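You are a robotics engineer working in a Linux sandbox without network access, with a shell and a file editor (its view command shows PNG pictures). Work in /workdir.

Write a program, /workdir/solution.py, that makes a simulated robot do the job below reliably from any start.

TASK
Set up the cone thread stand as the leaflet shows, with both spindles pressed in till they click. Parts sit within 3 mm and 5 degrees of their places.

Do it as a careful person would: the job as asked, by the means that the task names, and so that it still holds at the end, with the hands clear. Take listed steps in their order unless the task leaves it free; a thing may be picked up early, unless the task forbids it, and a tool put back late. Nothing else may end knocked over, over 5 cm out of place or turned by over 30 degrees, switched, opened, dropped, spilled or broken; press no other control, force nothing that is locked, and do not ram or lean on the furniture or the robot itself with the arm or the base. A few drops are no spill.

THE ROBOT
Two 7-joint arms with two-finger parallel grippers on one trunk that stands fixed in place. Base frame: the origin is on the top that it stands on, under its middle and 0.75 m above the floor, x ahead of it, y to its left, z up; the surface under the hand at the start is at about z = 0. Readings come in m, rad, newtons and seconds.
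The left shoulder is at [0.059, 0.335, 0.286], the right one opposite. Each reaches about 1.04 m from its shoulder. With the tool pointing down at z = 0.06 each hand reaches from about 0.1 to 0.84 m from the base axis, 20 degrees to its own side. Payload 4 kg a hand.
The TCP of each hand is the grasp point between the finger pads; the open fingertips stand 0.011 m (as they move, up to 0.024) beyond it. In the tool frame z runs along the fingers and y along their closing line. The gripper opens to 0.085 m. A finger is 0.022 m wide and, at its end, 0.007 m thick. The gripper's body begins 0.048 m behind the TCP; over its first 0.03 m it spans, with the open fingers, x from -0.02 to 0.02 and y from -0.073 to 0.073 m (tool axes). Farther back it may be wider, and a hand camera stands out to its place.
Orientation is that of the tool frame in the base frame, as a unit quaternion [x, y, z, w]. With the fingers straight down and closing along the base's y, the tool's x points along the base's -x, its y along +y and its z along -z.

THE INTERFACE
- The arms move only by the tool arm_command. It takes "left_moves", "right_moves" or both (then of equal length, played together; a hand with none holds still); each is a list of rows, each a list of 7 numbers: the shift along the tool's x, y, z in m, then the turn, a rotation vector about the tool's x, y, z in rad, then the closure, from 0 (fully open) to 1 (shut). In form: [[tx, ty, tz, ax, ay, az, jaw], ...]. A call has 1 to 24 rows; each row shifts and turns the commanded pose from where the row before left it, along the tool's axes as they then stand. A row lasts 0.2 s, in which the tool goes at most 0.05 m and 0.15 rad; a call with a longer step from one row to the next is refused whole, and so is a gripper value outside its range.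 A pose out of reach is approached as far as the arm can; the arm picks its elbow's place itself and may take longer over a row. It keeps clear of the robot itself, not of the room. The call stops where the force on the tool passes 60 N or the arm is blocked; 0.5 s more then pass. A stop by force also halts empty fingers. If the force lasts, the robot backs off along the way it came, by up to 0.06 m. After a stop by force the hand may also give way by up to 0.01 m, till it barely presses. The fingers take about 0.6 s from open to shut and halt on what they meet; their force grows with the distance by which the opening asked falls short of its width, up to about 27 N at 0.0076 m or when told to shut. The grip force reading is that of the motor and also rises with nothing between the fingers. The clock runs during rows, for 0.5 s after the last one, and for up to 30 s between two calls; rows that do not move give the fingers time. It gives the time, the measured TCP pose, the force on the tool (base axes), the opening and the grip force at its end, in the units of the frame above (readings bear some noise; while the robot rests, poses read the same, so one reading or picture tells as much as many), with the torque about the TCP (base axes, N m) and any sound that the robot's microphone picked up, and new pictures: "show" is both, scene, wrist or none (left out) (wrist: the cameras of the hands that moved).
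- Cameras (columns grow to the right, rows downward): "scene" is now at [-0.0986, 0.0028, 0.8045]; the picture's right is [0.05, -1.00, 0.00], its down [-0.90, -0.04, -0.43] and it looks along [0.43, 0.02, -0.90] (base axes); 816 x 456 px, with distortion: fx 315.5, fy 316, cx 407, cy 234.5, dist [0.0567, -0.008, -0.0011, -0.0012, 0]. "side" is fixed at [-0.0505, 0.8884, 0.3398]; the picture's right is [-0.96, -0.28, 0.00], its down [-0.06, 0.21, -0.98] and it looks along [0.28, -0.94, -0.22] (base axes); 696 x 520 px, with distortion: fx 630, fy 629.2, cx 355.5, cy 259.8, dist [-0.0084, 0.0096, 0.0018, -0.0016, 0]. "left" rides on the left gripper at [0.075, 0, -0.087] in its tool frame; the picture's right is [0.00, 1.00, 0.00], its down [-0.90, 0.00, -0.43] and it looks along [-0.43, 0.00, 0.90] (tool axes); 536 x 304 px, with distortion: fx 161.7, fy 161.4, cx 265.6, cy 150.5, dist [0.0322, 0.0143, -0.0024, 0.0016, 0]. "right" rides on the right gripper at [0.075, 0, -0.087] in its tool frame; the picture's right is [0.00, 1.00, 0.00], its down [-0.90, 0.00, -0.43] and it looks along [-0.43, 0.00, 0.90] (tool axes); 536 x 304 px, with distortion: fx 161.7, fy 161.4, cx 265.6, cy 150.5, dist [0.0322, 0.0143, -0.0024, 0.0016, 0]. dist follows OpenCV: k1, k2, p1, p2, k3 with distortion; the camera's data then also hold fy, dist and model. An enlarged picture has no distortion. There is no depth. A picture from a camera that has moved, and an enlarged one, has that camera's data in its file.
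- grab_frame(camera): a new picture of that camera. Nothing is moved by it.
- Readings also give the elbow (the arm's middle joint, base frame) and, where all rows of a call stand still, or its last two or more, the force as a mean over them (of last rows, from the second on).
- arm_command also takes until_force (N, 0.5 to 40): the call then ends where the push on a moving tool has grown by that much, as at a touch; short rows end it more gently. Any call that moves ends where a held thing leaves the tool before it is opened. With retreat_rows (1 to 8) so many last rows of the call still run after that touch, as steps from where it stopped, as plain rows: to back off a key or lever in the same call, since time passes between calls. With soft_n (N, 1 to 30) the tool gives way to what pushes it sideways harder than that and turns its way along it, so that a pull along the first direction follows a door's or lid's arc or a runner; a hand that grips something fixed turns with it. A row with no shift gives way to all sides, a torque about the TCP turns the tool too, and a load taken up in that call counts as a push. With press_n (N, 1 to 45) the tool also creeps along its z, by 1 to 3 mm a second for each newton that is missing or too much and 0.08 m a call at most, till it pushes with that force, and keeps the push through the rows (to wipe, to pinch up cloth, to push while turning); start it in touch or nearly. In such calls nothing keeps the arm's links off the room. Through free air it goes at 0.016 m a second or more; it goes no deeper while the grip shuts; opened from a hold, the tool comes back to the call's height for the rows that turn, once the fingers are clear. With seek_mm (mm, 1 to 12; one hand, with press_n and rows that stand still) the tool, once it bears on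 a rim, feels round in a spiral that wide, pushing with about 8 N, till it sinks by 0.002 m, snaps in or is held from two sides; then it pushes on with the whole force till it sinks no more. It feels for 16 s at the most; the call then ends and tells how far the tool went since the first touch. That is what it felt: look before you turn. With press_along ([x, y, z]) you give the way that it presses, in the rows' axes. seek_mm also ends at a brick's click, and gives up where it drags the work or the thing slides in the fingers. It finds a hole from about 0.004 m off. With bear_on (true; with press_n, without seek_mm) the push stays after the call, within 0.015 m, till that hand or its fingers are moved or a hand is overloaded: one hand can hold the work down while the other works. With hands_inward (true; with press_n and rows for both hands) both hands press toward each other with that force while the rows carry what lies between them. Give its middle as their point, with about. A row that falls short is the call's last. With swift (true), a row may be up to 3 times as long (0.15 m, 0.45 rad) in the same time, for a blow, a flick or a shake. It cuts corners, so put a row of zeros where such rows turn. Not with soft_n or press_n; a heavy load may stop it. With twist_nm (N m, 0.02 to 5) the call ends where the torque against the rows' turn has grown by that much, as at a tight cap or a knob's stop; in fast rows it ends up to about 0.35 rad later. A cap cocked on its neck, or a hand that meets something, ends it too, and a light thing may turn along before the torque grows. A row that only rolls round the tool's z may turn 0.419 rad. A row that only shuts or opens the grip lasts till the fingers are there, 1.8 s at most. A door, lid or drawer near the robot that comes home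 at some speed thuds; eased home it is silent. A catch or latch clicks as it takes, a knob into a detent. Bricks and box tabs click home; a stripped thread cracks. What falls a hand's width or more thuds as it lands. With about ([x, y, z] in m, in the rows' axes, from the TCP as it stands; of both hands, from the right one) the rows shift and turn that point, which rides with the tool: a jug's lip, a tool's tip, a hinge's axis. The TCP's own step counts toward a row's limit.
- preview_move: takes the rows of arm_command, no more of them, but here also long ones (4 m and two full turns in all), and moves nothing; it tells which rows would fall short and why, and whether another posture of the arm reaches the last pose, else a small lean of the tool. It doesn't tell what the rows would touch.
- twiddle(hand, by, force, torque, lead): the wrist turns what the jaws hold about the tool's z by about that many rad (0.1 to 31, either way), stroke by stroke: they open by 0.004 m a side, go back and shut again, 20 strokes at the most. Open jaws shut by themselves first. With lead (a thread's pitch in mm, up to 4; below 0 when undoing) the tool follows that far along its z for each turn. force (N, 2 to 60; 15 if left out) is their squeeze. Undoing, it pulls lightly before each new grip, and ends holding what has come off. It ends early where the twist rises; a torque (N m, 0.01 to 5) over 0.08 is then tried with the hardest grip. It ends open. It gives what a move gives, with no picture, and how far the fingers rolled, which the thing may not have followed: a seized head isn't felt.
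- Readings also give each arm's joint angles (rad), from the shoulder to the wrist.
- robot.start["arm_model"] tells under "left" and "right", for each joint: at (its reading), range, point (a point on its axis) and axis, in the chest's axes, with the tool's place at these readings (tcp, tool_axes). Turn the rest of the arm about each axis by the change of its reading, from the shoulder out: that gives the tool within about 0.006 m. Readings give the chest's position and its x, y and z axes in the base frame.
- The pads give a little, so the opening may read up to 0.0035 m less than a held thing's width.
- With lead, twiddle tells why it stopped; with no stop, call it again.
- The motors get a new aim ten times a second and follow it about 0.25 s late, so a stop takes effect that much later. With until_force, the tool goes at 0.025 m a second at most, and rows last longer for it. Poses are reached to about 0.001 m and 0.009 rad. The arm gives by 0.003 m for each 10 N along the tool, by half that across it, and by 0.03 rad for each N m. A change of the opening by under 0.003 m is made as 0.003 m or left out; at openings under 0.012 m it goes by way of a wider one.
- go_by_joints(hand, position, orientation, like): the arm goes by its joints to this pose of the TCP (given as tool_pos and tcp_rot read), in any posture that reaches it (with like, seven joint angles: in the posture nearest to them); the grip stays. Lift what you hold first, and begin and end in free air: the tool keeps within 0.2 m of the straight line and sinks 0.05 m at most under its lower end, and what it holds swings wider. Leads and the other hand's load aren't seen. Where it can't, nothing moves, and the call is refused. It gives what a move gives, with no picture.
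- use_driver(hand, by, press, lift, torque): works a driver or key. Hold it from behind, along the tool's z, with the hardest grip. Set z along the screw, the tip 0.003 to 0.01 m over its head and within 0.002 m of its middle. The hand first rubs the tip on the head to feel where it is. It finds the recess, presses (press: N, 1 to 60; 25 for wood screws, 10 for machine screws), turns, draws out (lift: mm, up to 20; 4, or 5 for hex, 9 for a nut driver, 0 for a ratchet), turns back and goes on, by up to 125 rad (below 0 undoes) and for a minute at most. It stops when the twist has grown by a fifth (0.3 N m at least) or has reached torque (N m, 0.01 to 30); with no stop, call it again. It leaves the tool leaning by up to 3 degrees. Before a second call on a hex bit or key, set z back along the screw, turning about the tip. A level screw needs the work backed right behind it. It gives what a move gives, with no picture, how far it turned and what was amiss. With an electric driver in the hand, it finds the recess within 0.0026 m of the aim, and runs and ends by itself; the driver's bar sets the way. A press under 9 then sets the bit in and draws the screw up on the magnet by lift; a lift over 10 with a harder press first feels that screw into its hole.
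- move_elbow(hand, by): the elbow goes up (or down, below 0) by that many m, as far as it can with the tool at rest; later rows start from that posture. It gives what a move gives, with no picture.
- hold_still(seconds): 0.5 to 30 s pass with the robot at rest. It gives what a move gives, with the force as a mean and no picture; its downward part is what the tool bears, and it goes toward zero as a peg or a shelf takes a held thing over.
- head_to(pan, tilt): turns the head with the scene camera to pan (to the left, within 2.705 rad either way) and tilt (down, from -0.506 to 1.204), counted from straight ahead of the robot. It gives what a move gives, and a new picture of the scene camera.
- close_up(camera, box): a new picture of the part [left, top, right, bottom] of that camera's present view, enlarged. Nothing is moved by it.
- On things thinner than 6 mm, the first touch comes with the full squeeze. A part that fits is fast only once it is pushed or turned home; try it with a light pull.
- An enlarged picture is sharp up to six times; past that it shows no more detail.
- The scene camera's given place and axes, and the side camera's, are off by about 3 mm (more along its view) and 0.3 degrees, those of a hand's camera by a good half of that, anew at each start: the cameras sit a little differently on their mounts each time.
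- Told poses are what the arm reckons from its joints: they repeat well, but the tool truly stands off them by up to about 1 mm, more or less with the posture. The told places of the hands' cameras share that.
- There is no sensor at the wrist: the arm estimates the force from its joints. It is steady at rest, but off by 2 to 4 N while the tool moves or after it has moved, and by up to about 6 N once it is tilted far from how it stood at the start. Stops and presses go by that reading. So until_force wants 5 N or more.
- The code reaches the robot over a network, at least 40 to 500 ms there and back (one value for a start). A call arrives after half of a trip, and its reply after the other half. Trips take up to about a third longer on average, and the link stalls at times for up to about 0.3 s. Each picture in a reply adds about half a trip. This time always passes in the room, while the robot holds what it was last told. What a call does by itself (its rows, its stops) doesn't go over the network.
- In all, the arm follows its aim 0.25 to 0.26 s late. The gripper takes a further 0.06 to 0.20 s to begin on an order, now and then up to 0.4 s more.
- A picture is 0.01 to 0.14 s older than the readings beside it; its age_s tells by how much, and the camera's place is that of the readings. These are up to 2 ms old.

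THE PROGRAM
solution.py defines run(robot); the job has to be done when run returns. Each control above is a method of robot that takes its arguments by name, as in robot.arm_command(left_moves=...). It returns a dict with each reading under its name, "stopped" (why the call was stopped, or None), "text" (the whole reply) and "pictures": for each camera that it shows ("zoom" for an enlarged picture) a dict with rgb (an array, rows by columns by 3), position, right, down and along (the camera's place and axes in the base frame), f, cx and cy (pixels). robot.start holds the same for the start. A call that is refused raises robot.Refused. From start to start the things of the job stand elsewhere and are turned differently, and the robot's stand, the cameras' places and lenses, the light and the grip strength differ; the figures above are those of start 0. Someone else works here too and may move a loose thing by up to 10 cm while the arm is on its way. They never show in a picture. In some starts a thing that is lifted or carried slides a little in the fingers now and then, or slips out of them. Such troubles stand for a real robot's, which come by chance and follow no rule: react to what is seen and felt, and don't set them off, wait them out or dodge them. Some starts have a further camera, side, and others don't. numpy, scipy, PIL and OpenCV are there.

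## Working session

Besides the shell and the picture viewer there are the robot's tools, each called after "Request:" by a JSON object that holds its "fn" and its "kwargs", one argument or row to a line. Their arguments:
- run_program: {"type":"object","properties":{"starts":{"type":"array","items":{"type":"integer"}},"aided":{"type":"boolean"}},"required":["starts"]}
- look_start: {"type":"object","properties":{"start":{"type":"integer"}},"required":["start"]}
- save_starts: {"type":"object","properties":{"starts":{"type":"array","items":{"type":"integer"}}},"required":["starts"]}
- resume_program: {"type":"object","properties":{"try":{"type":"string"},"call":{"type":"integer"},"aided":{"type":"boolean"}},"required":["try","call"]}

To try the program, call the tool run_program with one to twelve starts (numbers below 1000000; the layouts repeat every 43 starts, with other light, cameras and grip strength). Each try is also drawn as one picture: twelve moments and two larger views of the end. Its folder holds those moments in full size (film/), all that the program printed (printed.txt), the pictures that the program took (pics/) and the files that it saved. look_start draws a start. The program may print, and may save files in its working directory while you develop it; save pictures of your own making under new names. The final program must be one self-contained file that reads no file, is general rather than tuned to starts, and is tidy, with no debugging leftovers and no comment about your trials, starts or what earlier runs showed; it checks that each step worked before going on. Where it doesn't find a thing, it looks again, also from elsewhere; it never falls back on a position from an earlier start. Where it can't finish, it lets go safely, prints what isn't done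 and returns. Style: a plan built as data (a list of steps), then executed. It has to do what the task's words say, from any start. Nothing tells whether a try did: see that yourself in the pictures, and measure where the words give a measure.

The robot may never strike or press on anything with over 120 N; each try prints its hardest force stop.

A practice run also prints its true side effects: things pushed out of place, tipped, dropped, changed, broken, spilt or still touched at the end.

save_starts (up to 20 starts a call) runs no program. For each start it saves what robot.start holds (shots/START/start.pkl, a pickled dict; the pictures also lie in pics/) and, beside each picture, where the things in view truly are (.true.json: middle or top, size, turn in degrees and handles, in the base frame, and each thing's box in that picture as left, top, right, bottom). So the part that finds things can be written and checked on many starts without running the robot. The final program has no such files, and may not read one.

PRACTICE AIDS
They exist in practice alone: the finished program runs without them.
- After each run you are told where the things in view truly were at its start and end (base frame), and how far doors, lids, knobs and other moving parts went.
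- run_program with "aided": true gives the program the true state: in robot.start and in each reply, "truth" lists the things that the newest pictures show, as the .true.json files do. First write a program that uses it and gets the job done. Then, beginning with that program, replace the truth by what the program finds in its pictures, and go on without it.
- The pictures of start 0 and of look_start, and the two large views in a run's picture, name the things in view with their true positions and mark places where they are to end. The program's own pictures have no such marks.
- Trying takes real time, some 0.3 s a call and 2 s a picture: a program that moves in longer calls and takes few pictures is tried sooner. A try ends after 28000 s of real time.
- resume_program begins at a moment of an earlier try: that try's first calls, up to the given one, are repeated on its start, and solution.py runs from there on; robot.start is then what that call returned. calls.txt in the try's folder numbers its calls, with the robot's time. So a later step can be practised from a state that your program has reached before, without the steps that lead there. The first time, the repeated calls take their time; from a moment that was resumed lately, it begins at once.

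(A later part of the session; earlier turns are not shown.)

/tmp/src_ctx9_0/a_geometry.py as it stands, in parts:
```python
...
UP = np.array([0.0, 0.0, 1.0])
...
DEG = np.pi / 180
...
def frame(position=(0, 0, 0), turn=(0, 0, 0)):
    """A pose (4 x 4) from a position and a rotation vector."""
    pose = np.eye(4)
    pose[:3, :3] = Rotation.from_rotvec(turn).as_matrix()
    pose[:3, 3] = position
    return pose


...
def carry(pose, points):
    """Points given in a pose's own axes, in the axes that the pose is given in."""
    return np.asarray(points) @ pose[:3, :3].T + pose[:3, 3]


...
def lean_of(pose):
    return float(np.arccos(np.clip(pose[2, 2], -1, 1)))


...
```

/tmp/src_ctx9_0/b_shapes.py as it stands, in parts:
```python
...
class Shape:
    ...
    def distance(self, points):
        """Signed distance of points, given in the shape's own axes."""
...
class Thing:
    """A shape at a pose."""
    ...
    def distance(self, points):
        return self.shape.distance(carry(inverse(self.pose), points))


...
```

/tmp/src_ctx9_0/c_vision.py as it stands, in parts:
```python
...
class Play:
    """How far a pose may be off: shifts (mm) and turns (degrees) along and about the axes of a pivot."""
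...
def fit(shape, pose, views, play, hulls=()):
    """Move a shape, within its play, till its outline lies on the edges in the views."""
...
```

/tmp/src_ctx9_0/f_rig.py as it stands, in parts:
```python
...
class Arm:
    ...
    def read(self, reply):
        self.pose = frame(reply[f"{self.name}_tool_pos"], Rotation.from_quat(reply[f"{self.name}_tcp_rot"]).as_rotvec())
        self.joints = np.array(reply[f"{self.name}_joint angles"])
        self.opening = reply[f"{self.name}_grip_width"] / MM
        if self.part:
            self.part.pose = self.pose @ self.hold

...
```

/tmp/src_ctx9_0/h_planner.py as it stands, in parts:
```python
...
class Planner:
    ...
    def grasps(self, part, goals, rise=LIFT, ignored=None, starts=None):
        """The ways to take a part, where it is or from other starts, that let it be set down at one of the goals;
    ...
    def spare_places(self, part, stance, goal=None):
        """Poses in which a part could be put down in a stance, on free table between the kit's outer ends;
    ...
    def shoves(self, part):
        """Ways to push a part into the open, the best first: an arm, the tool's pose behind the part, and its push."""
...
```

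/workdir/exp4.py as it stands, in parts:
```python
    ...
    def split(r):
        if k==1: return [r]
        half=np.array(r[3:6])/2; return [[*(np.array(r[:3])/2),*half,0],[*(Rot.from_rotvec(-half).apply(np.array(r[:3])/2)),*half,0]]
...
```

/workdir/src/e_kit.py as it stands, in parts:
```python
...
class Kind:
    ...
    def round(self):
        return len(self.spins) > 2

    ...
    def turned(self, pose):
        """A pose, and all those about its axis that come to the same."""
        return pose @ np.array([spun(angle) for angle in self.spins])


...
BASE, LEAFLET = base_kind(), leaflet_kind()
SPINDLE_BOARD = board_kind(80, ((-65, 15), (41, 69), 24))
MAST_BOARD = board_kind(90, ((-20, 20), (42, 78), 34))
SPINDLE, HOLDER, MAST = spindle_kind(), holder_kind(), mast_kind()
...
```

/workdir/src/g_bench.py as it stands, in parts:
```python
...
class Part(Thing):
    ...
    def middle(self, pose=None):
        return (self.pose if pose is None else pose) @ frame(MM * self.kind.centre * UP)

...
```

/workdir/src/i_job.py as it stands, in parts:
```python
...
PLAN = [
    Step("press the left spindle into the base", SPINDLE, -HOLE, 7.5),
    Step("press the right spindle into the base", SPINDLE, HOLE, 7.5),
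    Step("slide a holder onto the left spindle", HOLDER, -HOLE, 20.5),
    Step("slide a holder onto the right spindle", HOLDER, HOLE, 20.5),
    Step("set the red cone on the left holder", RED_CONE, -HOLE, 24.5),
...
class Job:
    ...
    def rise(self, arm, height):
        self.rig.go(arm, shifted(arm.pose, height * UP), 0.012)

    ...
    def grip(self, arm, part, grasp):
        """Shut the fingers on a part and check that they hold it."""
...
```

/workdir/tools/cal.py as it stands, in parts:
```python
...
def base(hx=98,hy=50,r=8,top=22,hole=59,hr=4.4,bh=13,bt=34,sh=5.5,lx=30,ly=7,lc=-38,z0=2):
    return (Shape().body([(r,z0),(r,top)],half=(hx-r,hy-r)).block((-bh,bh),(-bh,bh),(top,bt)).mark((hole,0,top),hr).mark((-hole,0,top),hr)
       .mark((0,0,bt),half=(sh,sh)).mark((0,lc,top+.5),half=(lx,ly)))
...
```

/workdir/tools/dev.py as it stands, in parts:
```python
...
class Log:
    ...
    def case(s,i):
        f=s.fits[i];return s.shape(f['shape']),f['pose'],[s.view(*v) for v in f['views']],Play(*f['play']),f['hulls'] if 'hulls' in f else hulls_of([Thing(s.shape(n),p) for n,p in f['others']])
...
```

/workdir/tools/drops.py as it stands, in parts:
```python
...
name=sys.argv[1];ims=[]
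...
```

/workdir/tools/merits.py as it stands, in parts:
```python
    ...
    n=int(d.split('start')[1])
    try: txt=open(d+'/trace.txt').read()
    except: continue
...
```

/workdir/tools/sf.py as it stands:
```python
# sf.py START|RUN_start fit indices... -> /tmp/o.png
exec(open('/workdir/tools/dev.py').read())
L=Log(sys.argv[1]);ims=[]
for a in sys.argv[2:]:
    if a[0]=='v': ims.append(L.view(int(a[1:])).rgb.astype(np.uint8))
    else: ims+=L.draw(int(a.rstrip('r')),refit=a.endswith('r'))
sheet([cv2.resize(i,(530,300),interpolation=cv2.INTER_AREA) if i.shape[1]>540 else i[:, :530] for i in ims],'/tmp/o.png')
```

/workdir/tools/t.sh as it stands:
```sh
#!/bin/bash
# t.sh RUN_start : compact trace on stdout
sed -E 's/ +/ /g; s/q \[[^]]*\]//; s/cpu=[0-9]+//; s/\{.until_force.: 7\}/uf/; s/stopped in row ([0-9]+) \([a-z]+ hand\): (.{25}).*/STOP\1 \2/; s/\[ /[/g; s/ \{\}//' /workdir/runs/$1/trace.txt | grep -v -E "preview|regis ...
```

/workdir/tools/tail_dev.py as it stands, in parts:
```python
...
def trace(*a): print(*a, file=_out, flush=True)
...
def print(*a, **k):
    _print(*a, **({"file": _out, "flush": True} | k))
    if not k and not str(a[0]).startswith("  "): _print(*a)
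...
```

```bash
cd /workdir && tools/t.sh 034_start12 | awk '/done: press the left/{f=1} f' | grep -E "^#|press" | cut -c1-150 | head -50; cat tools/case.py; cat tools/top.py | head -30
```

```text
done: press the left spindle into the base
press the right spindle into the base: no way to move the spindle
#160 t=230  right 18 [0.3489, -0.5019, 0.368] F [-0.1, 0.7, -0.6] w 0.0276  
#161 t=232  right 1 [0.349, -0.5018, 0.3677] F [0.5, 1.4, -0.8] w 0.0853  
#172 grab_frame ['taken']
press the right spindle into the base: no way to move the spindle
#185 grab_frame ['taken']
#188 t=252  left 1 [0.3503, 0.3704, 0.37] F [2.1, -2.1, -2.6] w 0.0237  
#190 t=258  left 24 [0.4571, -0.148, 0.1951] F [3.2, -3.4, -0.2] w 0.0237  
#191 t=260  left 5 [0.4163, -0.2083, 0.1192] F [3.0, -5.6, 0.4] w 0.0237  
#194 t=261  left 1 [0.417, -0.2091, 0.1185] F [3.2, -4.4, -1.0] w 0.0237  
#195 t=264  left 9 uf [0.3988, -0.2161, 0.0827] F [4.1, -3.1, 0.4] w 0.0237  
#197 t=266  left 4 [0.4363, -0.2016, 0.1532] F [2.4, -5.5, -2.2] w 0.0237  
press the right spindle into the base: the spindle is not where it was
#199 t=271  left 24 [0.4548, 0.2491, 0.3986] F [2.8, -4.2, -1.4] w 0.0237  
#200 t=274  left 9 [0.3499, 0.3685, 0.3725] F [0.3, -2.5, 0.1] w 0.0237  
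#201 t=275  left 1 [0.3498, 0.3682, 0.3726] F [0.5, -3.0, -0.9] w 0.0853  
#212 grab_frame ['taken']
#215 t=288  right 1 [0.349, -0.5018, 0.3677] F [0.5, 1.3, -0.7] w 0.0  
#217 t=293  right 22 [0.3542, -0.2522, 0.0922] F [0.2, 0.0, 0.4] w 0.0  
#220 t=295  right 1 [0.3515, -0.2519, 0.1001] F [0.5, -0.1, -1.9] w 0.0  
#221 t=299  right 17 uf [0.309, -0.2581, 0.0312] F [2.8, -0.4, 2.1] w 0.0  
#222 t=302  right 11 uf [0.3089, -0.2581, 0.0229] F [0.3, -0.2, 7.4] w 0.0  
#223 t=303  right 11 uf [0.3099, -0.2574, 0.0225] F [2.1, -1.6, 3.9] w 0.0  STOP3 the force on the tool cha
#224 t=305  right 4 [0.3519, -0.2514, 0.0888] F [-1.0, -0.9, -1.5] w 0.0  
press the right spindle into the base: the spindle had to be moved first
#226 t=310  right 22 [0.349, -0.4998, 0.3691] F [0.8, 0.2, 0.6] w 0.0  
#227 t=312  right 1 [0.3484, -0.5, 0.3699] F [1.0, -0.2, -0.1] w 0.0848  
#238 grab_frame ['taken']
press the right spindle into the base: no way to move the spindle
#249 grab_frame ['taken']
#251 t=331  right 12 [0.4021, -0.2264, 0.2597] F [0.7, 0.1, 0.1] w 0.0848  
#260 grab_frame ['taken']
#262 t=339  right 12 [0.3496, -0.501, 0.3691] F [0.5, 1.5, -2.2] w 0.0848  
#277 grab_frame ['taken']
#279 t=348  right 4 [0.3007, -0.5809, 0.3706] F [-0.1, 0.5, -0.4] w 0.0848  
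#281 t=351  left 9 [0.2999, 0.5804, 0.37] F [4.0, -4.7, -1.4] w 0.0853  
#300 grab_frame ['taken']
#304 t=365  left 9 [0.3496, 0.3694, 0.3695] F [2.4, -0.9, 0.7] w 0.0853  
#305 t=366  right 1 [0.3008, -0.5798, 0.3705] F [-0.2, 0.0, -0.4] w 0.0237  
#307 t=372  right 22 [0.3639, -0.2167, 0.1158] F [0.0, -1.4, 1.0] w 0.0237  
#310 t=373  right 1 [0.3667, -0.2185, 0.1147] F [-0.7, 0.1, -0.6] w 0.0237  
#311 t=376  right 9 uf [0.3454, -0.2247, 0.0792] F [1.8, -0.3, -0.4] w 0.0237  
#313 t=377  right 1 [0.3456, -0.2261, 0.0793] F [1.1, 0.5, -0.5] w 0.0237  
#314 t=380  right 9 uf [0.3258, -0.233, 0.0461] F [0.7, 0.2, 1.1] w 0.0237  STOP9 the force on the tool cha
#316 t=381  right 1 uf [0.325, -0.2327, 0.0461] F [1.0, 0.7, 1.0] w 0.0237  
#317 t=383  right 14 uf [0.3252, -0.2327, 0.0461] F [1.0, 0.7, 1.4] w 0.0237  STOP4 the force on the tool cha
#318 t=384  right 1 uf [0.325, -0.2329, 0.0472] F [0.3, 0.0, 0.3] w 0.0237  
#319 t=385  right 1 [0.325, -0.2329, 0.0472] F [0.3, 0.0, 0.3] w 0.0  
#320 t=386  right 1 [0.3251, -0.2329, 0.0472] F [0.3, 0.1, 0.3] w 0.0239  
# case.py: rebuild a logged failure as a Job with a fake robot.  case(run, done_steps, kind name, fit index)
exec(open('/workdir/tools/dev.py').read())
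class Fake:
    class Refused(Exception): pass
    def __init__(s,n): s.start=pickle.load(open(f'/workdir/shots/{n}/start.pkl','rb'))
def case(run,done,name,index):
    L=pickle.load(open(f'/workdir/runs/{run}/log.pkl','rb'));n=int(run.split('start')[1])%43
    job=Job(Fake(n));b=job.bench
    for p,(nm,k,pose) in zip(b.parts,L['survey']): b.put(p,pose)
    for step in PLAN[:done]:
        p=[p for p in b.parts if p.kind is step.kind and p.seat is None][0];p.seat=step.seat
    b.put(b.base,b.base.pose)
    part=[p for p in b.parts if p.name==name and p.seat is None][0]
    b.put(part,L['fits'][index]['out'][0])
    for arm in job.rig.arms:
        arm.pose=job.planner.station(arm);arm.joints=job.planner.posture(arm,arm.pose[None])[0][0]
    job.rig.reaches=lambda *a:True
    return job,part
# top.py n/seed ... : top view of the harness's end state -> /tmp/o.png
exec(open('/workdir/tools/case.py').read())
def state(a):
    n,seed=map(int,(a+'/0').split('/')[:2]);S=pickle.load(open('/tmp/kin_%d_%d.pkl'%(n,seed),'rb'))
    job=Job(Fake(n));b=job.bench
    for p,t,s in zip(b.parts,S['true'],S['seat']): b.put(p,t)
    for p,t,s in zip(b.parts,S['true'],S['seat']): p.seat=s
    for arm in job.rig.arms: arm.pose=job.planner.station(arm);arm.joints=job.planner.posture(arm,arm.pose[None])[0][0]
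    if seed>=100:
        for arm,(pose,q,w,i,hold) in zip(job.rig.arms,S['held']): arm.pose,arm.joints,arm.opening,arm.gripped,arm.part,arm.hold=pose,q,w,w,None if i is None else b.parts[i],hold
    job.rig.reaches=lambda *a:True
    return job
def draw(job,label=''):
    im=np.full((400,800,3),255,np.uint8)
    things=job.bench.parts+job.rig.head[:1]+[a.column for a in job.rig.arms]
    for t in sorted(things,key=lambda t:hulls_of([t])[0][:,2].max()):
        c={'red cone':(220,0,0),'blue cone':(0,0,220),'base':(0,150,0),'spindle':(255,0,255),'mast':(255,120,0)}.get(getattr(t,'name',''),(90,90,90))
        for h in hulls_of([t]): cv2.polylines(im,[cv2.convexHull((np.column_stack([.62-h[:,1],.62-h[:,0]])*640*16).astype(np.int32))],True,c,1,cv2.LINE_AA,4)
    cv2.putText(im,label,(5,20),0,.6,(0,0,0));return im
if __name__=='__main__': sheet([draw(state(a),a) for a in sys.argv[1:]],'/tmp/o.png',1610)
```

```bash
cd /workdir && OMP_NUM_THREADS=1 python3 tools/sf.py 034_start12 257 519 v65 v66 v67 v68 v53
```

```text
(no output)
```

View /tmp/o.png

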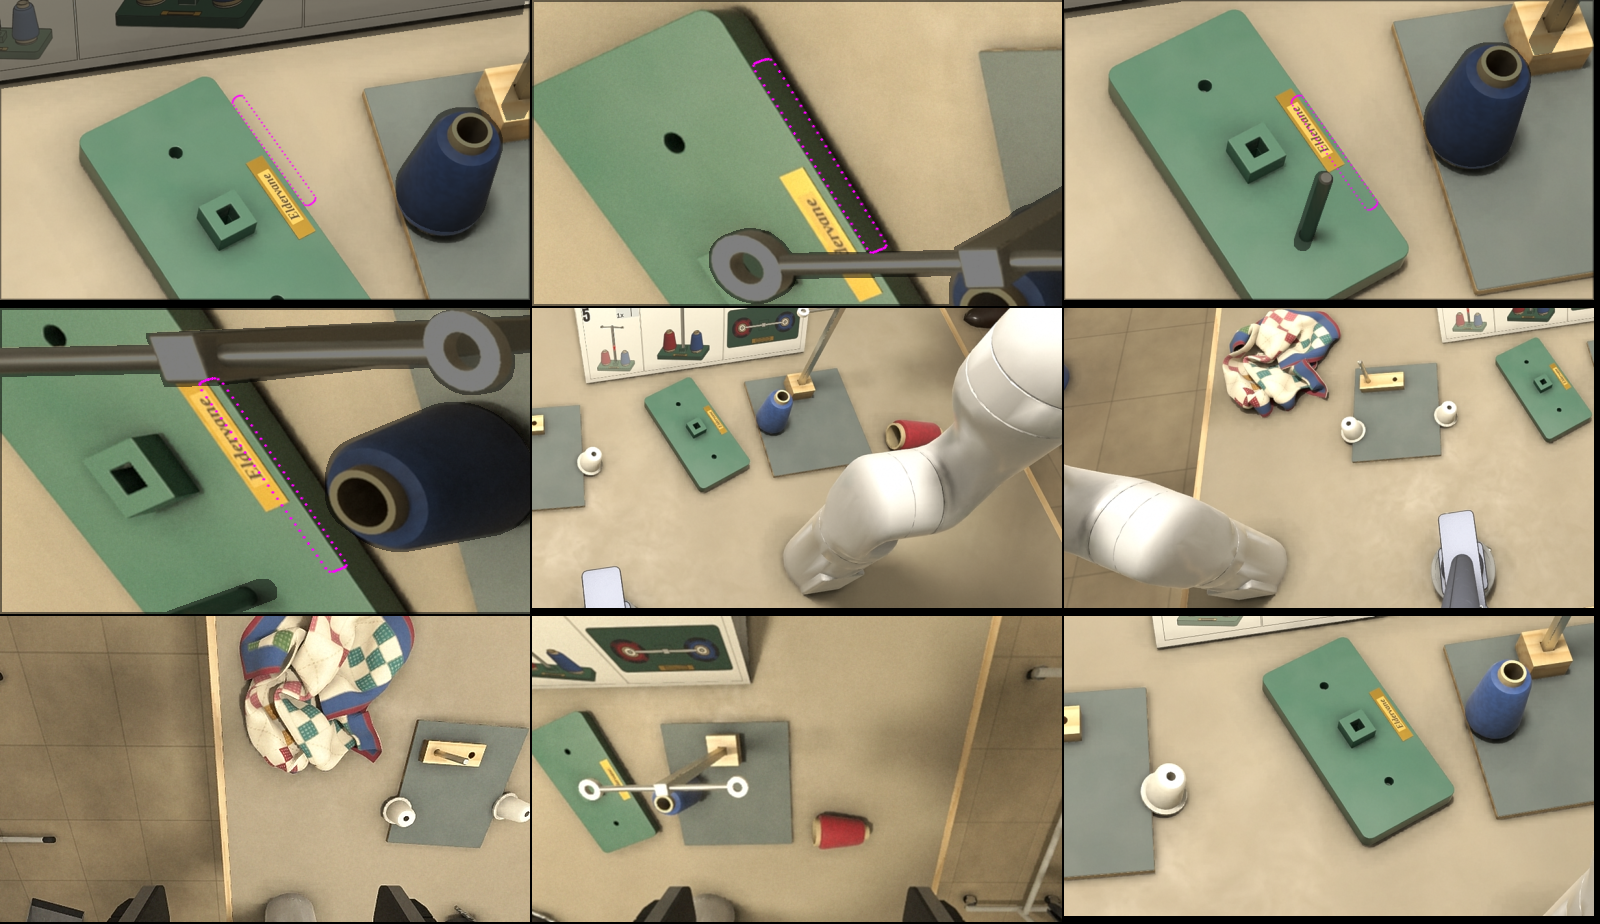

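```bash
cd /workdir && sed -n '1,160p;195,291p' src/c_vision.py
```

```text
# ---------------------------------------------------------------- pictures

GLIMPSE = 0.15              # the least share of an outline that tells anything


class View:
    """An enlarged picture, the camera's pose and how far that may be off (`doubt`), and for each pixel the depth
    behind which the robot hides everything (`screen`)."""

    def __init__(self, camera, picture, pose, doubt):
        self.camera = camera
        self.rgb = picture["rgb"].astype(np.float32)
        self.focal = picture["f"]
        self.centre = np.array([picture["cx"], picture["cy"]])
        self.size = np.array(self.rgb.shape[1::-1])
        self.pose = pose
        self.doubt = doubt
        axes = picture["f"] * np.array([picture["right"], picture["down"], [0, 0, 0]])
        axes += np.outer([*self.centre, 1], picture["along"])
        self.ground = axes @ np.column_stack([np.eye(3)[:, :2], np.negative(picture["position"])])
        self.screen = np.full(self.rgb.shape[:2], np.inf, np.float32)

    def project(self, points):
        """Where points lie in the picture, and their depths."""
        local = (points - self.pose[:3, 3]) @ self.pose[:3, :3]
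        depth = np.maximum(local[..., 2], MM)
        return self.focal * local[..., :2] / depth[..., None] + self.centre, depth

    def screened(self, hulls):
        """The depth, pixel by pixel, behind which the robot or these solids hide everything."""
        screen = self.screen.copy()
        for pixels, depth in sorted(map(self.project, hulls), key=lambda solid: -solid[1].min()):
            ahead = depth > 0.01
            if ahead.sum() > 3:
                hull = cv2.convexHull(np.clip(pixels[ahead], -20000, 20000).astype(np.int32))
                cv2.fillConvexPoly(screen, hull, float(depth[ahead].min()))
        return np.minimum(cv2.erode(screen, np.ones((5, 5))), self.screen)

    def shows(self, points, screen):
        """Which of the points are in the picture and not hidden."""
        pixels, depth = self.project(points)
        inside = ((pixels > 3) & (pixels < self.size - 4)).all(-1)
        column, row = np.moveaxis(np.clip(pixels, 0, self.size - 1).astype(int), -1, 0)
        return inside & (depth < screen[row, column])

    def earlier(self, views):
        """The picture as it was, as far as the same camera's earlier views of the table tell."""
        rgb = self.rgb.copy()
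        for view in views:
            if view.camera is self.camera:
                layers = np.dstack([view.rgb, np.isinf(view.screen)])
                layers = cv2.warpPerspective(layers, self.ground @ np.linalg.inv(view.ground), self.size)
                np.copyto(rgb, layers[..., :3], where=layers[..., 3:] > 0.99)
        return rgb

    def toned(self, tone):
        """How much more of a tone each pixel has than the picture on the whole."""
        picture = np.log(cv2.GaussianBlur(self.rgb, (0, 0), 1) + 25) @ tone
        return picture - np.median(picture[np.isinf(self.screen)][::7])


def sample(image, pixels):
    """An image's values at a grid (rows, columns, 2) of pixel positions."""
    return cv2.remap(image, pixels.astype(np.float32), None, cv2.INTER_LINEAR, borderMode=cv2.BORDER_REPLICATE)


@dataclass
class Outline:
    """The edges of a shape that a camera would see, as weighted samples, and their share of the whole."""
    points: np.ndarray
    across: np.ndarray
    weight: np.ndarray
    rim: np.ndarray
    shown: float

    @classmethod
    def of(cls, shape, pose, view, screen=None, most=260):
        """The outline of a shape at a pose, in so many samples at most, but for what a screen hides."""
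        eye = carry(inverse(pose), view.pose[:3, 3])
        rays = unit(eye - shape.edges[:, 0])
        facing = np.einsum("nfk,nk->nf", shape.edges[:, 2:], rays) > 0
        rim = facing[:, 0] != facing[:, 1]
        pick = np.flatnonzero(rim | (shape.sharp & facing[:, 0]))
        steps = np.geomspace(1.5 * MM, 0.12, 16)[:, None, None]
        pick = pick[shape.distance(shape.edges[pick, 0] + steps * rays[pick]).min(0) > -0.25 * MM]
        points = carry(pose, shape.edges[pick, 0])
        directions = shape.edges[pick, 1:] @ pose[:3, :3].T
        pixels = view.project(points)[0]
        along = view.project(points + MM * directions[:, 0])[0] - pixels
        outward = view.project(points + MM * (directions[:, 1] + directions[:, 2]))[0] - pixels
        across = unit(along)[:, ::-1] * [1, -1]
        across *= np.where((across * outward).sum(1) < 0, -1, 1)[:, None]
        lengths = np.linalg.norm(along, axis=1) * shape.length[pick] / MM
        run = np.cumsum(lengths if screen is None else lengths * view.shows(points, screen))
        total = run[-1] if len(run) else 0.0
        marks = (np.arange(most if total else 0) + 0.5) * total / most
        kept, repeats = np.unique(np.searchsorted(run, marks), return_counts=True)
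        return cls(points[kept], across[kept], repeats * total / most, (rim & shape.toned)[pick[kept]],
                   total / max(lengths.sum(), 1))


def edges_near(view, outline, reach):
    """Offsets (pixels) and strengths (0 to 1) of the clearest edges across each sample of an outline."""
    offsets = np.arange(-reach - 8, reach + 9.0)
    scans = view.project(outline.points)[0][:, None] + offsets[:, None] * outline.across[:, None]
    along = (outline.across[:, ::-1] * [1, -1])[:, None]
    strips = np.stack([sample(view.rgb, scans + step * along) for step in (-3, -1.5, 0, 1.5, 3)])
    colour = strips.mean(0)
    slope = gaussian_filter1d(colour, 1.0, axis=1, order=1) - gaussian_filter1d(colour, 3.0, axis=1, order=1)
    crossing = gaussian_filter1d(strips[3:].mean(0) - strips[:2].mean(0), 1.0, axis=1) / 4.5
    level = gaussian_filter1d(colour.mean(2), 2.0, axis=1) + 60
    slope, crossing = (np.linalg.norm(each, axis=2) / level for each in (slope, crossing))
    noise = max(np.percentile(slope, 35), 0.0012)
    before, here, after = slope[:, 7:-9], slope[:, 8:-8], slope[:, 9:-7]
    strength = np.clip(np.log(np.maximum(here, 1e-6) / (2 * noise)) / np.log(10), 0, 1)
    strength *= ((here > before) & (here >= after)) / (1 + (0.7 * crossing[:, 8:-8] / (here + 1e-6)) ** 4)
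    strength *= here > 0.4 * maximum_filter1d(slope, 9, axis=1)[:, 8:-8]
    place = offsets[8:-8] + np.clip((after - before) / np.maximum(4 * here - 2 * before - 2 * after, 1e-9), -0.5, 0.5)
    best = np.argsort(-strength, axis=1)[:, :min(6, 2 + reach // 5)]
    return np.take_along_axis(place, best, 1), np.take_along_axis(strength, best, 1)


def stands_out(view, outline, tone, drift):
    """For each sample of an outline, from 0 to 1: does the inner side have more of the tone than the outer?"""
    if tone is None:
        return 1
    sides = view.project(outline.points)[0][:, None] + (drift[:, None] + [-3, 3])[..., None] * outline.across[:, None]
    inner, outer = (np.log(sample(view.rgb, sides) + 25) @ tone).T
    return np.where(outline.rim, np.clip(0.3 + (inner - outer) / 0.08, 0, 1), 1)


def badge_share(kind, pose, views):
    """How much of a thing's badge looks brighter and warmer than the rest of its top."""
    faces = [carry(pose, MM * np.mgrid[x[0] + 3:x[1] - 3:9j, y[0] + 3:y[1] - 3:5j, z:z + 1].reshape(3, -1).T)
             for x, y, z in (kind.badge, ((-75, 75), (-35, 35), kind.deck))]
    warm = []
    for view in views:
        badge, top = (np.log(sample(view.rgb, view.project(face)[0][None])[0][view.shows(face, view.screen)] + 25)
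                      @ [1, 0, -0.3] for face in faces)
        warm.extend(badge > np.median(top) + 0.23 if len(top) else [])
    return sum(warm) / max(len(warm), 20)


@dataclass
class Play:
    """How far a pose may be off: shifts (mm) and turns (degrees) along and about the axes of a pivot."""
    shift: tuple
    turn: tuple
    pivot: np.ndarray

    @property
    def scale(self):
        return np.concatenate([MM * np.array(self.shift), DEG * np.array(self.turn)])

    def moved(self, pose, amounts):
        return self.pivot @ frame(*(amounts * self.scale).reshape(2, 3)) @ inverse(self.pivot) @ pose


def fit(shape, pose, views, play, hulls=()):
    """Move a shape, within its play, till its outline lies on the edges in the views."""
    screens = [view.screened(hulls) for view in views]
    amounts, spread = np.zeros(6 + 2 * len(views)), np.eye(6)
    shown, agreed, toned = np.zeros((3, len(views)))
    for stage in range(4):
        now = play.moved(pose, amounts[:6])
        nudged = [play.moved(pose, amounts[:6] + 0.01 * step) @ inverse(now) for step in np.eye(6)]
        rows, widest = [], 1
        for index, (view, screen) in enumerate(zip(views, screens)):
            outline = Outline.of(shape, now, view, screen)
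            shown[index], agreed[index], toned[index] = outline.shown, 0, 0
            if len(outline.points) < 8:
                continue
            pixels, depth = view.project(outline.points)
            slopes = np.zeros((len(pixels), len(amounts)))
            for k, nudge in enumerate(nudged):
                slopes[:, k] = ((view.project(carry(nudge, outline.points))[0] - pixels) * outline.across).sum(1) / 0.01
            slopes[:, 6 + 2 * index:8 + 2 * index] = outline.across * view.doubt * view.focal / depth[:, None]
            drift = slopes[:, 6:] @ amounts[6:]
            reach = np.clip(2.5 * np.linalg.norm(slopes, axis=1).max(), 5, 70) if stage == 0 else 7 - stage
            widest = max(widest, reach)
            places, strengths = edges_near(view, outline, int(reach + np.abs(drift).max()))
            hits = (np.minimum(2 * strengths, 1) * np.exp(-0.5 * ((places - drift[:, None]) / 1.2) ** 2)).max(1)
            agreed[index] = np.average(hits, weights=outline.weight)
            toned[index] = np.average(hits * stands_out(view, outline, shape.tone, drift), weights=outline.weight)
            strengths *= outline.weight[:, None] * min(1 / 8, 90 / outline.weight.sum())
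            padding = ((0, 0), (0, 6 - places.shape[1]))
            rows.append((slopes, np.pad(places + (slopes[:, :6] @ amounts[:6])[:, None], padding),
                         np.pad(strengths, padding)))
        if not rows or stage == 3:
            break
        starts, widths = amounts[None], [2, 1.5, 1.2, 1, 1]
        if stage == 0:
            starts = np.random.default_rng(0).normal(size=(120, len(amounts))) * np.linspace(0, 1.4, 120)[:, None]
            widths = np.geomspace(max(widest / 8, 2), 1.5, 9)
        amounts, spread = climb(*(np.concatenate(column) for column in zip(*rows)), starts, widths)
    return Match(play.moved(pose, amounts[:6]), np.sqrt(np.diag(spread)[:6]) * play.scale, shown, agreed, toned)


def edge_maps(rgb, tone, reach):
    """For 16 directions, where an edge lies within reach: any edge, then edges at which the tone falls off."""
    picture = np.log(cv2.GaussianBlur(rgb, (0, 0), 1) + 25)
    slopes = np.stack([cv2.Sobel(picture, -1, dx, 1 - dx) / 8 for dx in (1, 0)])
    strongest = np.abs(slopes).sum(0).argmax(2)[None, ..., None]
    plain = np.take_along_axis(slopes, strongest, 3)[..., 0]
    disc = cv2.getStructuringElement(cv2.MORPH_ELLIPSE, (2 * reach + 1,) * 2)
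    maps = []
    for slope, signed in [(plain, False), (plain, False) if tone is None else (-slopes @ tone, True)]:
        size = np.hypot(*slope) + 1e-6
        strength = np.clip(np.log(size / 0.005) / np.log(8), 0, 1) * (size > 0.7 * cv2.dilate(size, np.ones((5, 5))))
        for angle in circle(16):
            along = (slope[0] * np.float32(np.cos(angle)) + slope[1] * np.float32(np.sin(angle))) / size
            near = cv2.dilate(strength * np.clip(6 * (along if signed else np.abs(along)) - 4.8, 0, 1), disc)
            maps.append(near - cv2.blur(near, (12 * reach + 9,) * 2))
    return np.array(maps, np.float32)


def search(kind, rests, view, zone, others, earlier, most=4):
    """The likeliest poses of a kind of thing, in one of some rests, within a zone of the table.
    Bare metal has no tone to be told by; for that, only edges count that earlier views don't have."""
    step, screen, tone = MM * kind.step, view.screened(hulls_of(others)), kind.shape.tone
    spots = np.mgrid[zone[0][0]:zone[1][0]:step, zone[0][1]:zone[1][1]:step, 0:1].reshape(3, -1).T
    middles = spots + carry(rests[0], MM * kind.centre * UP)
    pixels, depth = view.project(middles)
    keep = ((pixels >= 0) & (pixels < view.size - 1)).all(1)
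    if not keep.any():
        return []
    scale = view.focal / np.median(depth[keep])
    reach = max(1, round(0.6 * step * scale))
    maps = edge_maps(view.rgb, tone, reach) * np.isinf(screen)
    if tone is None:
        maps *= np.clip(1 - 4 * edge_maps(view.earlier(earlier), tone, reach + 1), 0, 1) if earlier else 1
        likely = np.max([cv2.blur(layer, (2 * int(0.005 * scale) + 1,) * 2) for layer in maps[:8]], 0) > 0.15
    else:
        likely = np.isinf(screen) & (view.toned(tone) > 0.08)
    likely = cv2.morphologyEx(likely.astype(np.uint8), cv2.MORPH_OPEN, np.ones((5, 5)))
    column, row = pixels[keep].astype(int).T
    spots = spots[keep][cv2.dilate(likely, np.ones((2 * int(0.012 * scale) + 1,) * 2))[row, column] > 0]
    cells = np.unique(np.floor(spots / 0.2), axis=0, return_inverse=True)[1]
    scores, poses = [], []
    for cell in (spots[cells == index] for index in np.unique(cells)):
        for rest in rests:
            outline = Outline.of(kind.shape, shifted(rest, cell.mean(0)), view, most=70)
            layer = np.round(np.arctan2(*outline.across.T[::-1]) * 8 / np.pi).astype(int) % 16 + 16 * outline.rim
            pixels = view.project(outline.points + (cell - cell.mean(0))[:, None])[0]
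            column, row = np.moveaxis(np.clip(pixels + 0.5, 0, view.size - 1).astype(int), -1, 0)
            score = maps[layer, row, column] @ outline.weight / outline.weight.sum()
            for index in np.argsort(-score)[:30]:
                scores.append(score[index])
                poses.append(shifted(rest, cell[index]))
    found, ends = [], np.array([0 * UP, 2 * MM * kind.centre * UP, MM * kind.centre * UP + [0.05, 0, 0]])
    for index in np.argsort(scores)[::-1][:600]:
        marks = carry(poses[index], ends[:2] if kind.round else ends)
        if len(found) < most and all(np.abs(marks - other).max() > 0.02 for _, other, _ in found):
            found.append((poses[index], marks, scores[index]))
    return [(pose, score) for pose, _, score in found]
```

```bash
cd /workdir && cat > /tmp/lab.py <<'E'
import re,glob,ast
import numpy as np, pickle
exec(open('/workdir/tools/dev.py').read())
rows=[]
for d in sorted(glob.glob('/workdir/runs/0[123]*')):
    try: T=open(d+'/trace.txt').read().split('\n')
    except: continue
    if not any(l.startswith('  spot spindle') for l in T): continue
    try: L=Log(d.split('/')[-1])
    except Exception as e: print(d,e);continue
    pend=[]
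    for l in T:
        m=re.match(r'\s+fit(\d+) spot SPINDLE',l)
        if m: pend.append(int(m[1]))
        if l.startswith('  spot spindle'):
            tr=ast.literal_eval(l[l.index('[(') if '[(' in l else l.rindex('['):])
            for i in pend:
                if i>=len(L.fits): continue
                f=L.fits[i];p=f['out'][0]
                if lean_of(p)<.3 or f['out'][4]<.5: continue
                mid=carry(p,0.0425*UP);e=min([np.linalg.norm(mid-t[0]) for t in tr] or [9])
                rows.append((e<.012,d.split('/')[-1],i,round(e*1000),round(f['out'][4],2),np.round(f['out'][2],2),np.round(f['out'][1],2),round(mid[2]*1000),round(lean_of(p)/DEG)))
            pend=[]
for r in sorted(rows,key=lambda r:(r[0],r[4])): print(*r)
pickle.dump(rows,open('/tmp/rows.pkl','wb'))
E
OMP_NUM_THREADS=1 timeout 500 python3 /tmp/lab.py
```

```text
False 018_start14 990 610 0.5 [0.5 0. ] [1. 0.] 7 90
False 018_start14 994 693 0.5 [0.52 0.4 ] [1.   0.21] 16 90
False 017_start3 180 313 0.51 [0.58 0.44] [1.   0.87] 4 90
False 018_start14 430 691 0.51 [0.51 0.  ] [1. 0.] 17 90
False 017_start10 165 387 0.52 [0.37 0.67] [1. 1.] 20 91
False 017_start10 171 406 0.52 [0.46 0.59] [1.   0.78] 5 90
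False 018_start14 433 683 0.52 [0.52 0.  ] [1. 0.] 17 90
False 018_start14 436 685 0.53 [0.53 0.  ] [1. 0.] 17 90
False 034_start12 519 67 0.58 [0.56 0.6 ] [1.   0.93] 18 90
False 034_start12 635 91 0.66 [0.46 0.89] [1.   0.86] 17 90
False 034_start12 260 362 0.67 [0.41 0.93] [1. 1.] 5 85
False 034_start12 644 108 0.68 [0.43 0.92] [1. 1.] 7 85
False 034_start12 257 368 0.7 [0.46 0.94] [1.   0.98] 17 90
False 034_start12 330 108 0.7 [0.46 0.95] [1.   0.99] 19 90
False 034_start12 641 108 0.7 [0.47 0.94] [1.   0.99] 19 90
False 034_start12 305 122 0.71 [0.51 0.91] [1. 1.] 10 90
False 034_start12 359 114 0.73 [0.55 0.91] [1. 1.] 10 90
False 034_start12 389 110 0.74 [0.54 0.93] [1. 1.] 9 90
False 034_start2 153 62 0.74 [0.74 0.74] [1.   0.98] 10 93
True 033_start33 153 3 0.58 [0.55 0.6 ] [1. 1.] 2 92
True 018_start14 199 5 0.64 [0.74 0.  ] [0.43 0.07] 9 85
True 018_start14 462 5 0.65 [0.75 0.  ] [0.45 0.07] 9 85
True 018_start14 490 2 0.65 [0.87 0.03] [0.47 0.17] 6 89
True 018_start14 797 3 0.65 [0.81 0.04] [0.47 0.12] 7 87
True 033_start41 155 8 0.65 [0.65 0.65] [1. 1.] 13 79
True 017_start22 212 4 0.67 [0.63 0.71] [1. 1.] 8 88
True 018_start14 1046 2 0.68 [0.84 0.5 ] [0.48 0.43] 5 89
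True 034_start20 158 1 0.69 [0.53 0.84] [1. 1.] 5 90
True 017_start3 247 1 0.73 [0.78 0.69] [1. 1.] 3 90
True 017_start26 159 3 0.74 [0.96 0.51] [0.94 0.89] 6 86
True 034_start29 153 2 0.74 [0.74 0.74] [1.   0.98] 10 93
True 017_start13 271 4 0.77 [0.8  0.75] [1. 1.] 6 90
True 017_start13 159 6 0.78 [0.82 0.73] [1.   0.86] 9 91
True 017_start5 163 2 0.78 [0.9  0.67] [1. 1.] 6 90
True 033_start14 159 1 0.78 [0.7  0.87] [1. 1.] 11 90
True 034_start26 159 3 0.78 [0.86 0.71] [1. 1.] 26 90
True 017_start13 207 3 0.79 [0.78 0.79] [1. 1.] 6 91
True 017_start13 239 4 0.79 [0.84 0.74] [1. 1.] 6 91
True 017_start13 303 4 0.79 [0.83 0.74] [1. 1.] 7 91
True 033_start38 153 3 0.79 [0.75 0.83] [1. 1.] 10 90
True 018_start14 227 3 0.8 [0.8 0. ] [0.48 0.  ] 7 89
True 018_start22 155 3 0.8 [0.66 0.93] [1. 1.] 6 89
True 018_start26 157 6 0.81 [0.7  0.92] [0.88 0.93] 9 90
True 033_start9 155 1 0.81 [0.8  0.82] [1. 1.] 7 84
True 018_start4 160 1 0.82 [0.82 0.81] [1. 1.] 11 91
True 018_start14 157 9 0.84 [0.84 0.  ] [0.42 0.  ] 9 91
True 034_start36 198 2 0.84 [0.92 0.75] [1. 1.] 3 89
True 018_start3 162 2 0.85 [0.78 0.92] [1. 1.] 23 90
True 018_start14 697 5 0.86 [0.87 0.84] [0.46 0.17] 9 83
True 017_start22 159 2 0.87 [0.86 0.89] [1. 1.] 4 90
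True 018_start11 156 2 0.88 [0.93 0.84] [1. 1.] 5 90
True 033_start14 188 3 0.88 [0.87 0.9 ] [1. 1.] 5 90
True 018_start11 203 2 0.89 [0.94 0.85] [1. 1.] 5 90
True 033_start26 158 1 0.89 [0.89 0.9 ] [0.89 0.95] 3 88
True 018_start14 721 2 0.92 [0.93 0.88] [0.46 0.27] 6 90
True 018_start14 745 2 0.93 [0.93 0.94] [0.46 0.25] 6 90
True 018_start14 1307 2 0.94 [0.92 0.97] [0.46 0.31] 6 90
True 033_start21 159 1 0.95 [0.97 0.94] [1. 1.] 5 90
True 018_start14 1283 1 0.96 [0.94 0.99] [0.46 0.46] 5 90
```

```bash
cd /workdir && cat > /tmp/lab2.py <<'E'
exec(open('/workdir/tools/dev.py').read())
rows=pickle.load(open('/tmp/rows.pkl','rb'))
last=None;out=[]
for r in sorted(rows,key=lambda r:r[1]):
    if r[1]=='034_start2' or r[4]<.56: continue
    if r[1]!=last:
        L=Log.__new__(Log);L.dir='/workdir/runs/'+r[1];L.L=pickle.load(open(L.dir+'/log.pkl','rb'));L.fits=L.L['fits'];last=r[1]
    try: sh,p,vs,pl,ot=L.case(r[2])
    except Exception as e: print(r[1],e);continue
    pose=L.fits[r[2]]['out'][0];res=[]
    for s in (1,.5,.25):
        res.append(max(fit(sh,q,vs,Play((0.3,)*3,(0.2,)*3,q)).likeness for q in [pose@frame(side*s*.085*UP) for side in (-1,1)]))
    things=[Thing(k.shape,p) for (nm,kn,p),k in zip(L.L['survey'],(LEAFLET,BASE,SPINDLE_BOARD,MAST_BOARD))][1:]
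    axis=carry(pose,np.linspace(0,.085,9)[:,None]*UP)
    d=min(t.distance(axis).min() for t in things)
    under=axis-.004*UP
    sup=min(under[:,2].min(),*(t.distance(under).min() for t in things))
    out.append((r[0],r[1],r[2],r[4],np.round(res,2),'axis gap %.0f support %.0f'%(d*1000,sup*1000)))
for o in sorted(out,key=lambda o:(o[0],o[3])): print(*o)
E
OMP_NUM_THREADS=1 timeout 550 python3 /tmp/lab2.py
```

```text
False 034_start12 519 0.58 [0.41 0.54 0.55] axis gap -2 support -3
False 034_start12 635 0.66 [0.53 0.68 0.69] axis gap 5 support 5
False 034_start12 260 0.67 [0.32 0.56 0.6 ] axis gap -3 support -3
False 034_start12 644 0.68 [0.26 0.53 0.59] axis gap -3 support -2
False 034_start12 257 0.7 [0.48 0.6  0.7 ] axis gap 5 support 5
False 034_start12 330 0.7 [0.46 0.59 0.69] axis gap 7 support 7
False 034_start12 641 0.7 [0.47 0.6  0.69] axis gap 6 support 6
False 034_start12 305 0.71 [0.53 0.67 0.71] axis gap 1 support 1
False 034_start12 359 0.73 [0.49 0.61 0.7 ] axis gap 1 support 1
False 034_start12 389 0.74 [0.47 0.63 0.71] axis gap 1 support 1
True 033_start33 153 0.58 [0.39 0.41 0.46] axis gap 33 support -3
True 018_start14 199 0.64 [0.58 0.56 0.65] axis gap 26 support 2
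True 018_start14 462 0.65 [0.59 0.56 0.67] axis gap 26 support 2
True 018_start14 490 0.65 [0.65 0.71 0.76] axis gap 27 support 1
True 018_start14 797 0.65 [0.62 0.67 0.66] axis gap 26 support 1
True 033_start41 155 0.65 [0.17 0.44 0.56] axis gap -2 support -6
True 017_start22 212 0.67 [0.18 0.44 0.53] axis gap 5 support 2
True 018_start14 1046 0.68 [0.71 0.65 0.74] axis gap 26 support 0
True 034_start20 158 0.69 [0.07 0.38 0.57] axis gap 11 support 0
True 017_start3 247 0.73 [0.2  0.53 0.61] axis gap 179 support -1
True 017_start26 159 0.74 [0.22 0.46 0.61] axis gap 25 support -0
True 034_start29 153 0.74 [0.16 0.45 0.59] axis gap 2 support -2
True 017_start13 271 0.77 [0.39 0.62 0.69] axis gap 6 support 2
True 017_start13 159 0.78 [0.41 0.64 0.66] axis gap 6 support 5
True 017_start5 163 0.78 [0.15 0.42 0.59] axis gap 25 support 1
True 033_start14 159 0.78 [0.2  0.43 0.6 ] axis gap 3 support -1
True 034_start26 159 0.78 [0.14 0.43 0.6 ] axis gap 8 support 4
True 017_start13 207 0.79 [0.42 0.64 0.7 ] axis gap 6 support 2
True 017_start13 239 0.79 [0.37 0.6  0.69] axis gap 6 support 2
True 017_start13 303 0.79 [0.37 0.61 0.69] axis gap 5 support 2
True 033_start38 153 0.79 [0.21 0.47 0.6 ] axis gap 2 support -2
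True 018_start14 227 0.8 [0.74 0.69 0.68] axis gap 27 support 3
True 018_start22 155 0.8 [0.17 0.44 0.63] axis gap 8 support 1
True 018_start26 157 0.81 [0.26 0.53 0.67] axis gap 81 support 5
True 033_start9 155 0.81 [0.18 0.43 0.6 ] axis gap 2 support -2
True 018_start4 160 0.82 [0.24 0.45 0.59] axis gap 2 support -2
True 018_start14 157 0.84 [0.48 0.61 0.73] axis gap 26 support 4
True 034_start36 198 0.84 [0.32 0.52 0.66] axis gap 4 support -2
True 018_start3 162 0.85 [0.1  0.5  0.65] axis gap 4 support -0
True 018_start14 697 0.86 [0.48 0.56 0.59] axis gap 26 support -1
True 017_start22 159 0.87 [0.23 0.47 0.64] axis gap 4 support -0
True 018_start11 156 0.88 [0.13 0.46 0.65] axis gap 45 support 1
True 033_start14 188 0.88 [0.08 0.46 0.67] axis gap 41 support 0
True 018_start11 203 0.89 [0.11 0.45 0.65] axis gap 44 support 1
True 033_start26 158 0.89 [0.3  0.54 0.67] axis gap 99 support -2
True 018_start14 721 0.92 [0.72 0.59 0.71] axis gap 26 support 2
True 018_start14 745 0.93 [0.71 0.59 0.7 ] axis gap 26 support 2
True 018_start14 1307 0.94 [0.72 0.6  0.7 ] axis gap 26 support 2
True 033_start21 159 0.95 [0.2  0.52 0.7 ] axis gap 11 support 1
True 018_start14 1283 0.96 [0.72 0.59 0.71] axis gap 26 support 1
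```

```bash
cd /workdir && cat tools/drops.py | head -40; cat > /tmp/c36.py <<'E'
exec(open('/workdir/tools/case.py').read())
for run,idx in (('034_start36',198),('034_start36',208),('033_start26',179),('034_start26',159),('033_start14',159),('033_start38',153),('033_start9',155),('033_start41',155),('033_start33',153),('034_start20',158),('034_start29',153),('033_start21',159)):
    job,part=case(run,1,'spindle',idx)
    goal=job.bench.base.pose@PLAN[1].seat
    t=time.time();g=job.planner.grasps(part,part.kind.turned(goal),part.kind.rise(goal))
    print(run,idx,np.round(part.middle()[:3,3]*1000),len(g),[(x.arm.name[0],x.grip.height,x.tilt,round(x.cost,1)) for x in g[:4]],flush=True)
    if not g:
        sp=job.planner.spare_places(part,part.kind.stances[0],goal);print('   aside',len(job.planner.grasps(part,sp)),'shoves',len(job.planner.shoves(part)))
E
OMP_NUM_THREADS=1 timeout 500 python3 /tmp/c36.py
```

```text
import sys; sys.path.insert(0,'/workdir/tools')
from dev import *
name=sys.argv[1];ims=[]
if len(sys.argv)>3:
    import dev
    _m=Bench.merit
    def mm(s,part,match,views):
        r=_m(s,part,match,views)
        if match.likeness>0.5: print("     ",[v.index for v in views],"q%.2f l%.2f m%.2f"%(match.quality,match.likeness,r),match.shown,part.middle(match.pose)[:3,3])
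        return r
    Bench.merit=mm
class Cam:
    def __init__(s,n): s.name=n
for s in map(int,sys.argv[2].split(',')):
    L=Log(f'016_start{s}');cams={}
    def V(i):
        v=L.view(i);v.camera=cams.setdefault(v.camera,Cam(v.camera));v.index=i;return v
    old=[V(i) for i in range(4,8)];fell=[]
    for j,d in enumerate(L.L['drops']):
        if not d['t']: continue
        t=d['t'][0];c=np.array(t['centre'])
        if d['name']==name:
            pool=[V(i) for i in d['close'][:3]+d['around']+d['over']]
            class R:
                scene=cams['scene']
                def look(s,cam,pts,margin=0):
                    return next((v for v in pool if v.camera is cam and v.shows(np.array(pts),np.full_like(v.screen,np.inf)).mean()>.95),None)
            b=Bench(R());b.earlier=old
            b.cameras_for=lambda p,n:[v.camera for v in pool[:n]]
            for n,p in d['known']+fell:
                q=next(q for q in b.parts if q.name==n and not q.known);b.put(q,p)
            part=next(q for q in b.parts if q.name==name and not q.known);part.homes=[];part.seen=True
            for tag in ('around','over'):
                part.known=False;t0=time.time();ok=b.spot(part,[V(i) for i in d[tag]])
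                cz={'spindle':42.5,'mast':112.5,'holder':18.5}[name]
                print(s,j,tag,c,t['tilt'],'%.0fs'%(time.time()-t0),ok and (np.round((carry(part.pose,cz*MM*UP)-c)*1000).tolist(),round(lean_of(part.pose)/DEG)),flush=True)
                if ok and tag=='around': ims+=[overlay(v,[(part.shape,part.pose,(255,0,255))],1,12) for v in pool[:2]]
        if d['name']=='spindle': fell.append(('spindle',pickle.load(open('/workdir/tools/gt.pkl','rb'))[s,j]))
if ims: sheet(ims,f'/tmp/o_{name}.png',1540)Traceback (most recent call last):
  File "/tmp/c36.py", line 3, in <module>
    job,part=case(run,1,'spindle',idx)
             ~~~~^^^^^^^^^^^^^^^^^^^^^
  File "<string>", line 16, in case
  File "/workdir/src/h_planner.py", line 106, in posture
    (joints,), (reached,) = arm.chain.solve(tool[None], arm.chain.postures(tool[None], flip))
                                                        ~~~~~~~~~~~~~~~~~~^^^^^^^^^^^^^^^^^^
  File "/workdir/src/d_chain.py", line 58, in postures
    to_wrist = tools[:, :3, 3] - hand * tools[:, :3, 2] - self.shoulder
               ~~~~~~~~~~~~~~~~~~~~~~~~~~~~~~~~~~~~~~~~~^~~~~~~~~~~~~~~
ValueError: operands could not be broadcast together with shapes (1,1,4) (3,) 
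```

```bash
cd /workdir && sed -i 's/job.planner.posture(arm,arm.pose\[None\])\[0\]\[0\]/job.planner.posture(arm,arm.pose)[0]/' tools/case.py tools/top.py && OMP_NUM_THREADS=1 timeout 500 python3 /tmp/c36.py; ls runs | grep 016_
```

```text
034_start36 198 [258. 257.   3.] 17 [('l', 68, -50, np.float64(8.7)), ('l', 68, -60, np.float64(9.0)), ('r', 68, -60, np.float64(9.2)), ('r', 68, 60, np.float64(9.4))]
034_start36 208 [258. 252.   4.] 19 [('l', 68, -50, np.float64(8.9)), ('l', 68, -60, np.float64(9.1)), ('r', 68, -60, np.float64(9.2)), ('r', 68, 60, np.float64(9.4))]
033_start26 179 [474. -38.   8.] 31 [('l', 68, 60, np.float64(6.2)), ('l', 68, 70, np.float64(6.8)), ('l', 68, -60, np.float64(7.1)), ('r', 68, 50, np.float64(7.3))]
034_start26 159 [309.  21.  26.] 56 [('l', 76, 30, np.float64(4.9)), ('l', 72, 60, np.float64(4.9)), ('l', 72, 45, np.float64(5.4)), ('l', 68, 50, np.float64(5.6))]
033_start14 159 [384. 202.  11.] 81 [('l', 68, -50, np.float64(6.0)), ('l', 68, 60, np.float64(6.6)), ('l', 68, 50, np.float64(6.6)), ('l', 68, 40, np.float64(6.7))]
033_start38 153 [383. 296.  10.] 65 [('l', 68, 60, np.float64(6.4)), ('l', 68, -50, np.float64(6.6)), ('l', 68, 50, np.float64(6.7)), ('l', 68, 40, np.float64(7.0))]
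033_start9 155 [330. 122.   7.] 68 [('l', 68, 70, np.float64(6.0)), ('l', 68, 60, np.float64(6.3)), ('l', 68, 50, np.float64(7.2)), ('l', 68, -60, np.float64(7.3))]
033_start41 155 [319. 385.  13.] 15 [('l', 68, -50, np.float64(6.5)), ('l', 55, -50, np.float64(6.5)), ('l', 55, -60, np.float64(7.0)), ('l', 68, -60, np.float64(7.0))]
033_start33 153 [457. 324.   2.] 54 [('l', 68, -50, np.float64(5.5)), ('l', 68, -60, np.float64(5.8)), ('l', 55, -50, np.float64(6.5)), ('l', 68, 50, np.float64(6.6))]
034_start20 158 [365. 291.   5.] 58 [('l', 68, 60, np.float64(6.7)), ('l', 68, 50, np.float64(6.8)), ('l', 68, 60, np.float64(6.9)), ('l', 68, 40, np.float64(7.0))]
034_start29 153 [374. 221.  10.] 32 [('r', 68, 40, np.float64(8.2)), ('r', 68, 50, np.float64(8.7)), ('l', 68, -50, np.float64(8.7)), ('l', 68, 60, np.float64(9.2))]
033_start21 159 [370. 262.   5.] 90 [('l', 68, 70, np.float64(6.3)), ('l', 68, 60, np.float64(6.5)), ('l', 68, -60, np.float64(6.6)), ('l', 68, 50, np.float64(7.1))]
016_start1
016_start10
016_start13
016_start19
016_start22
016_start26
016_start3
016_start9
```

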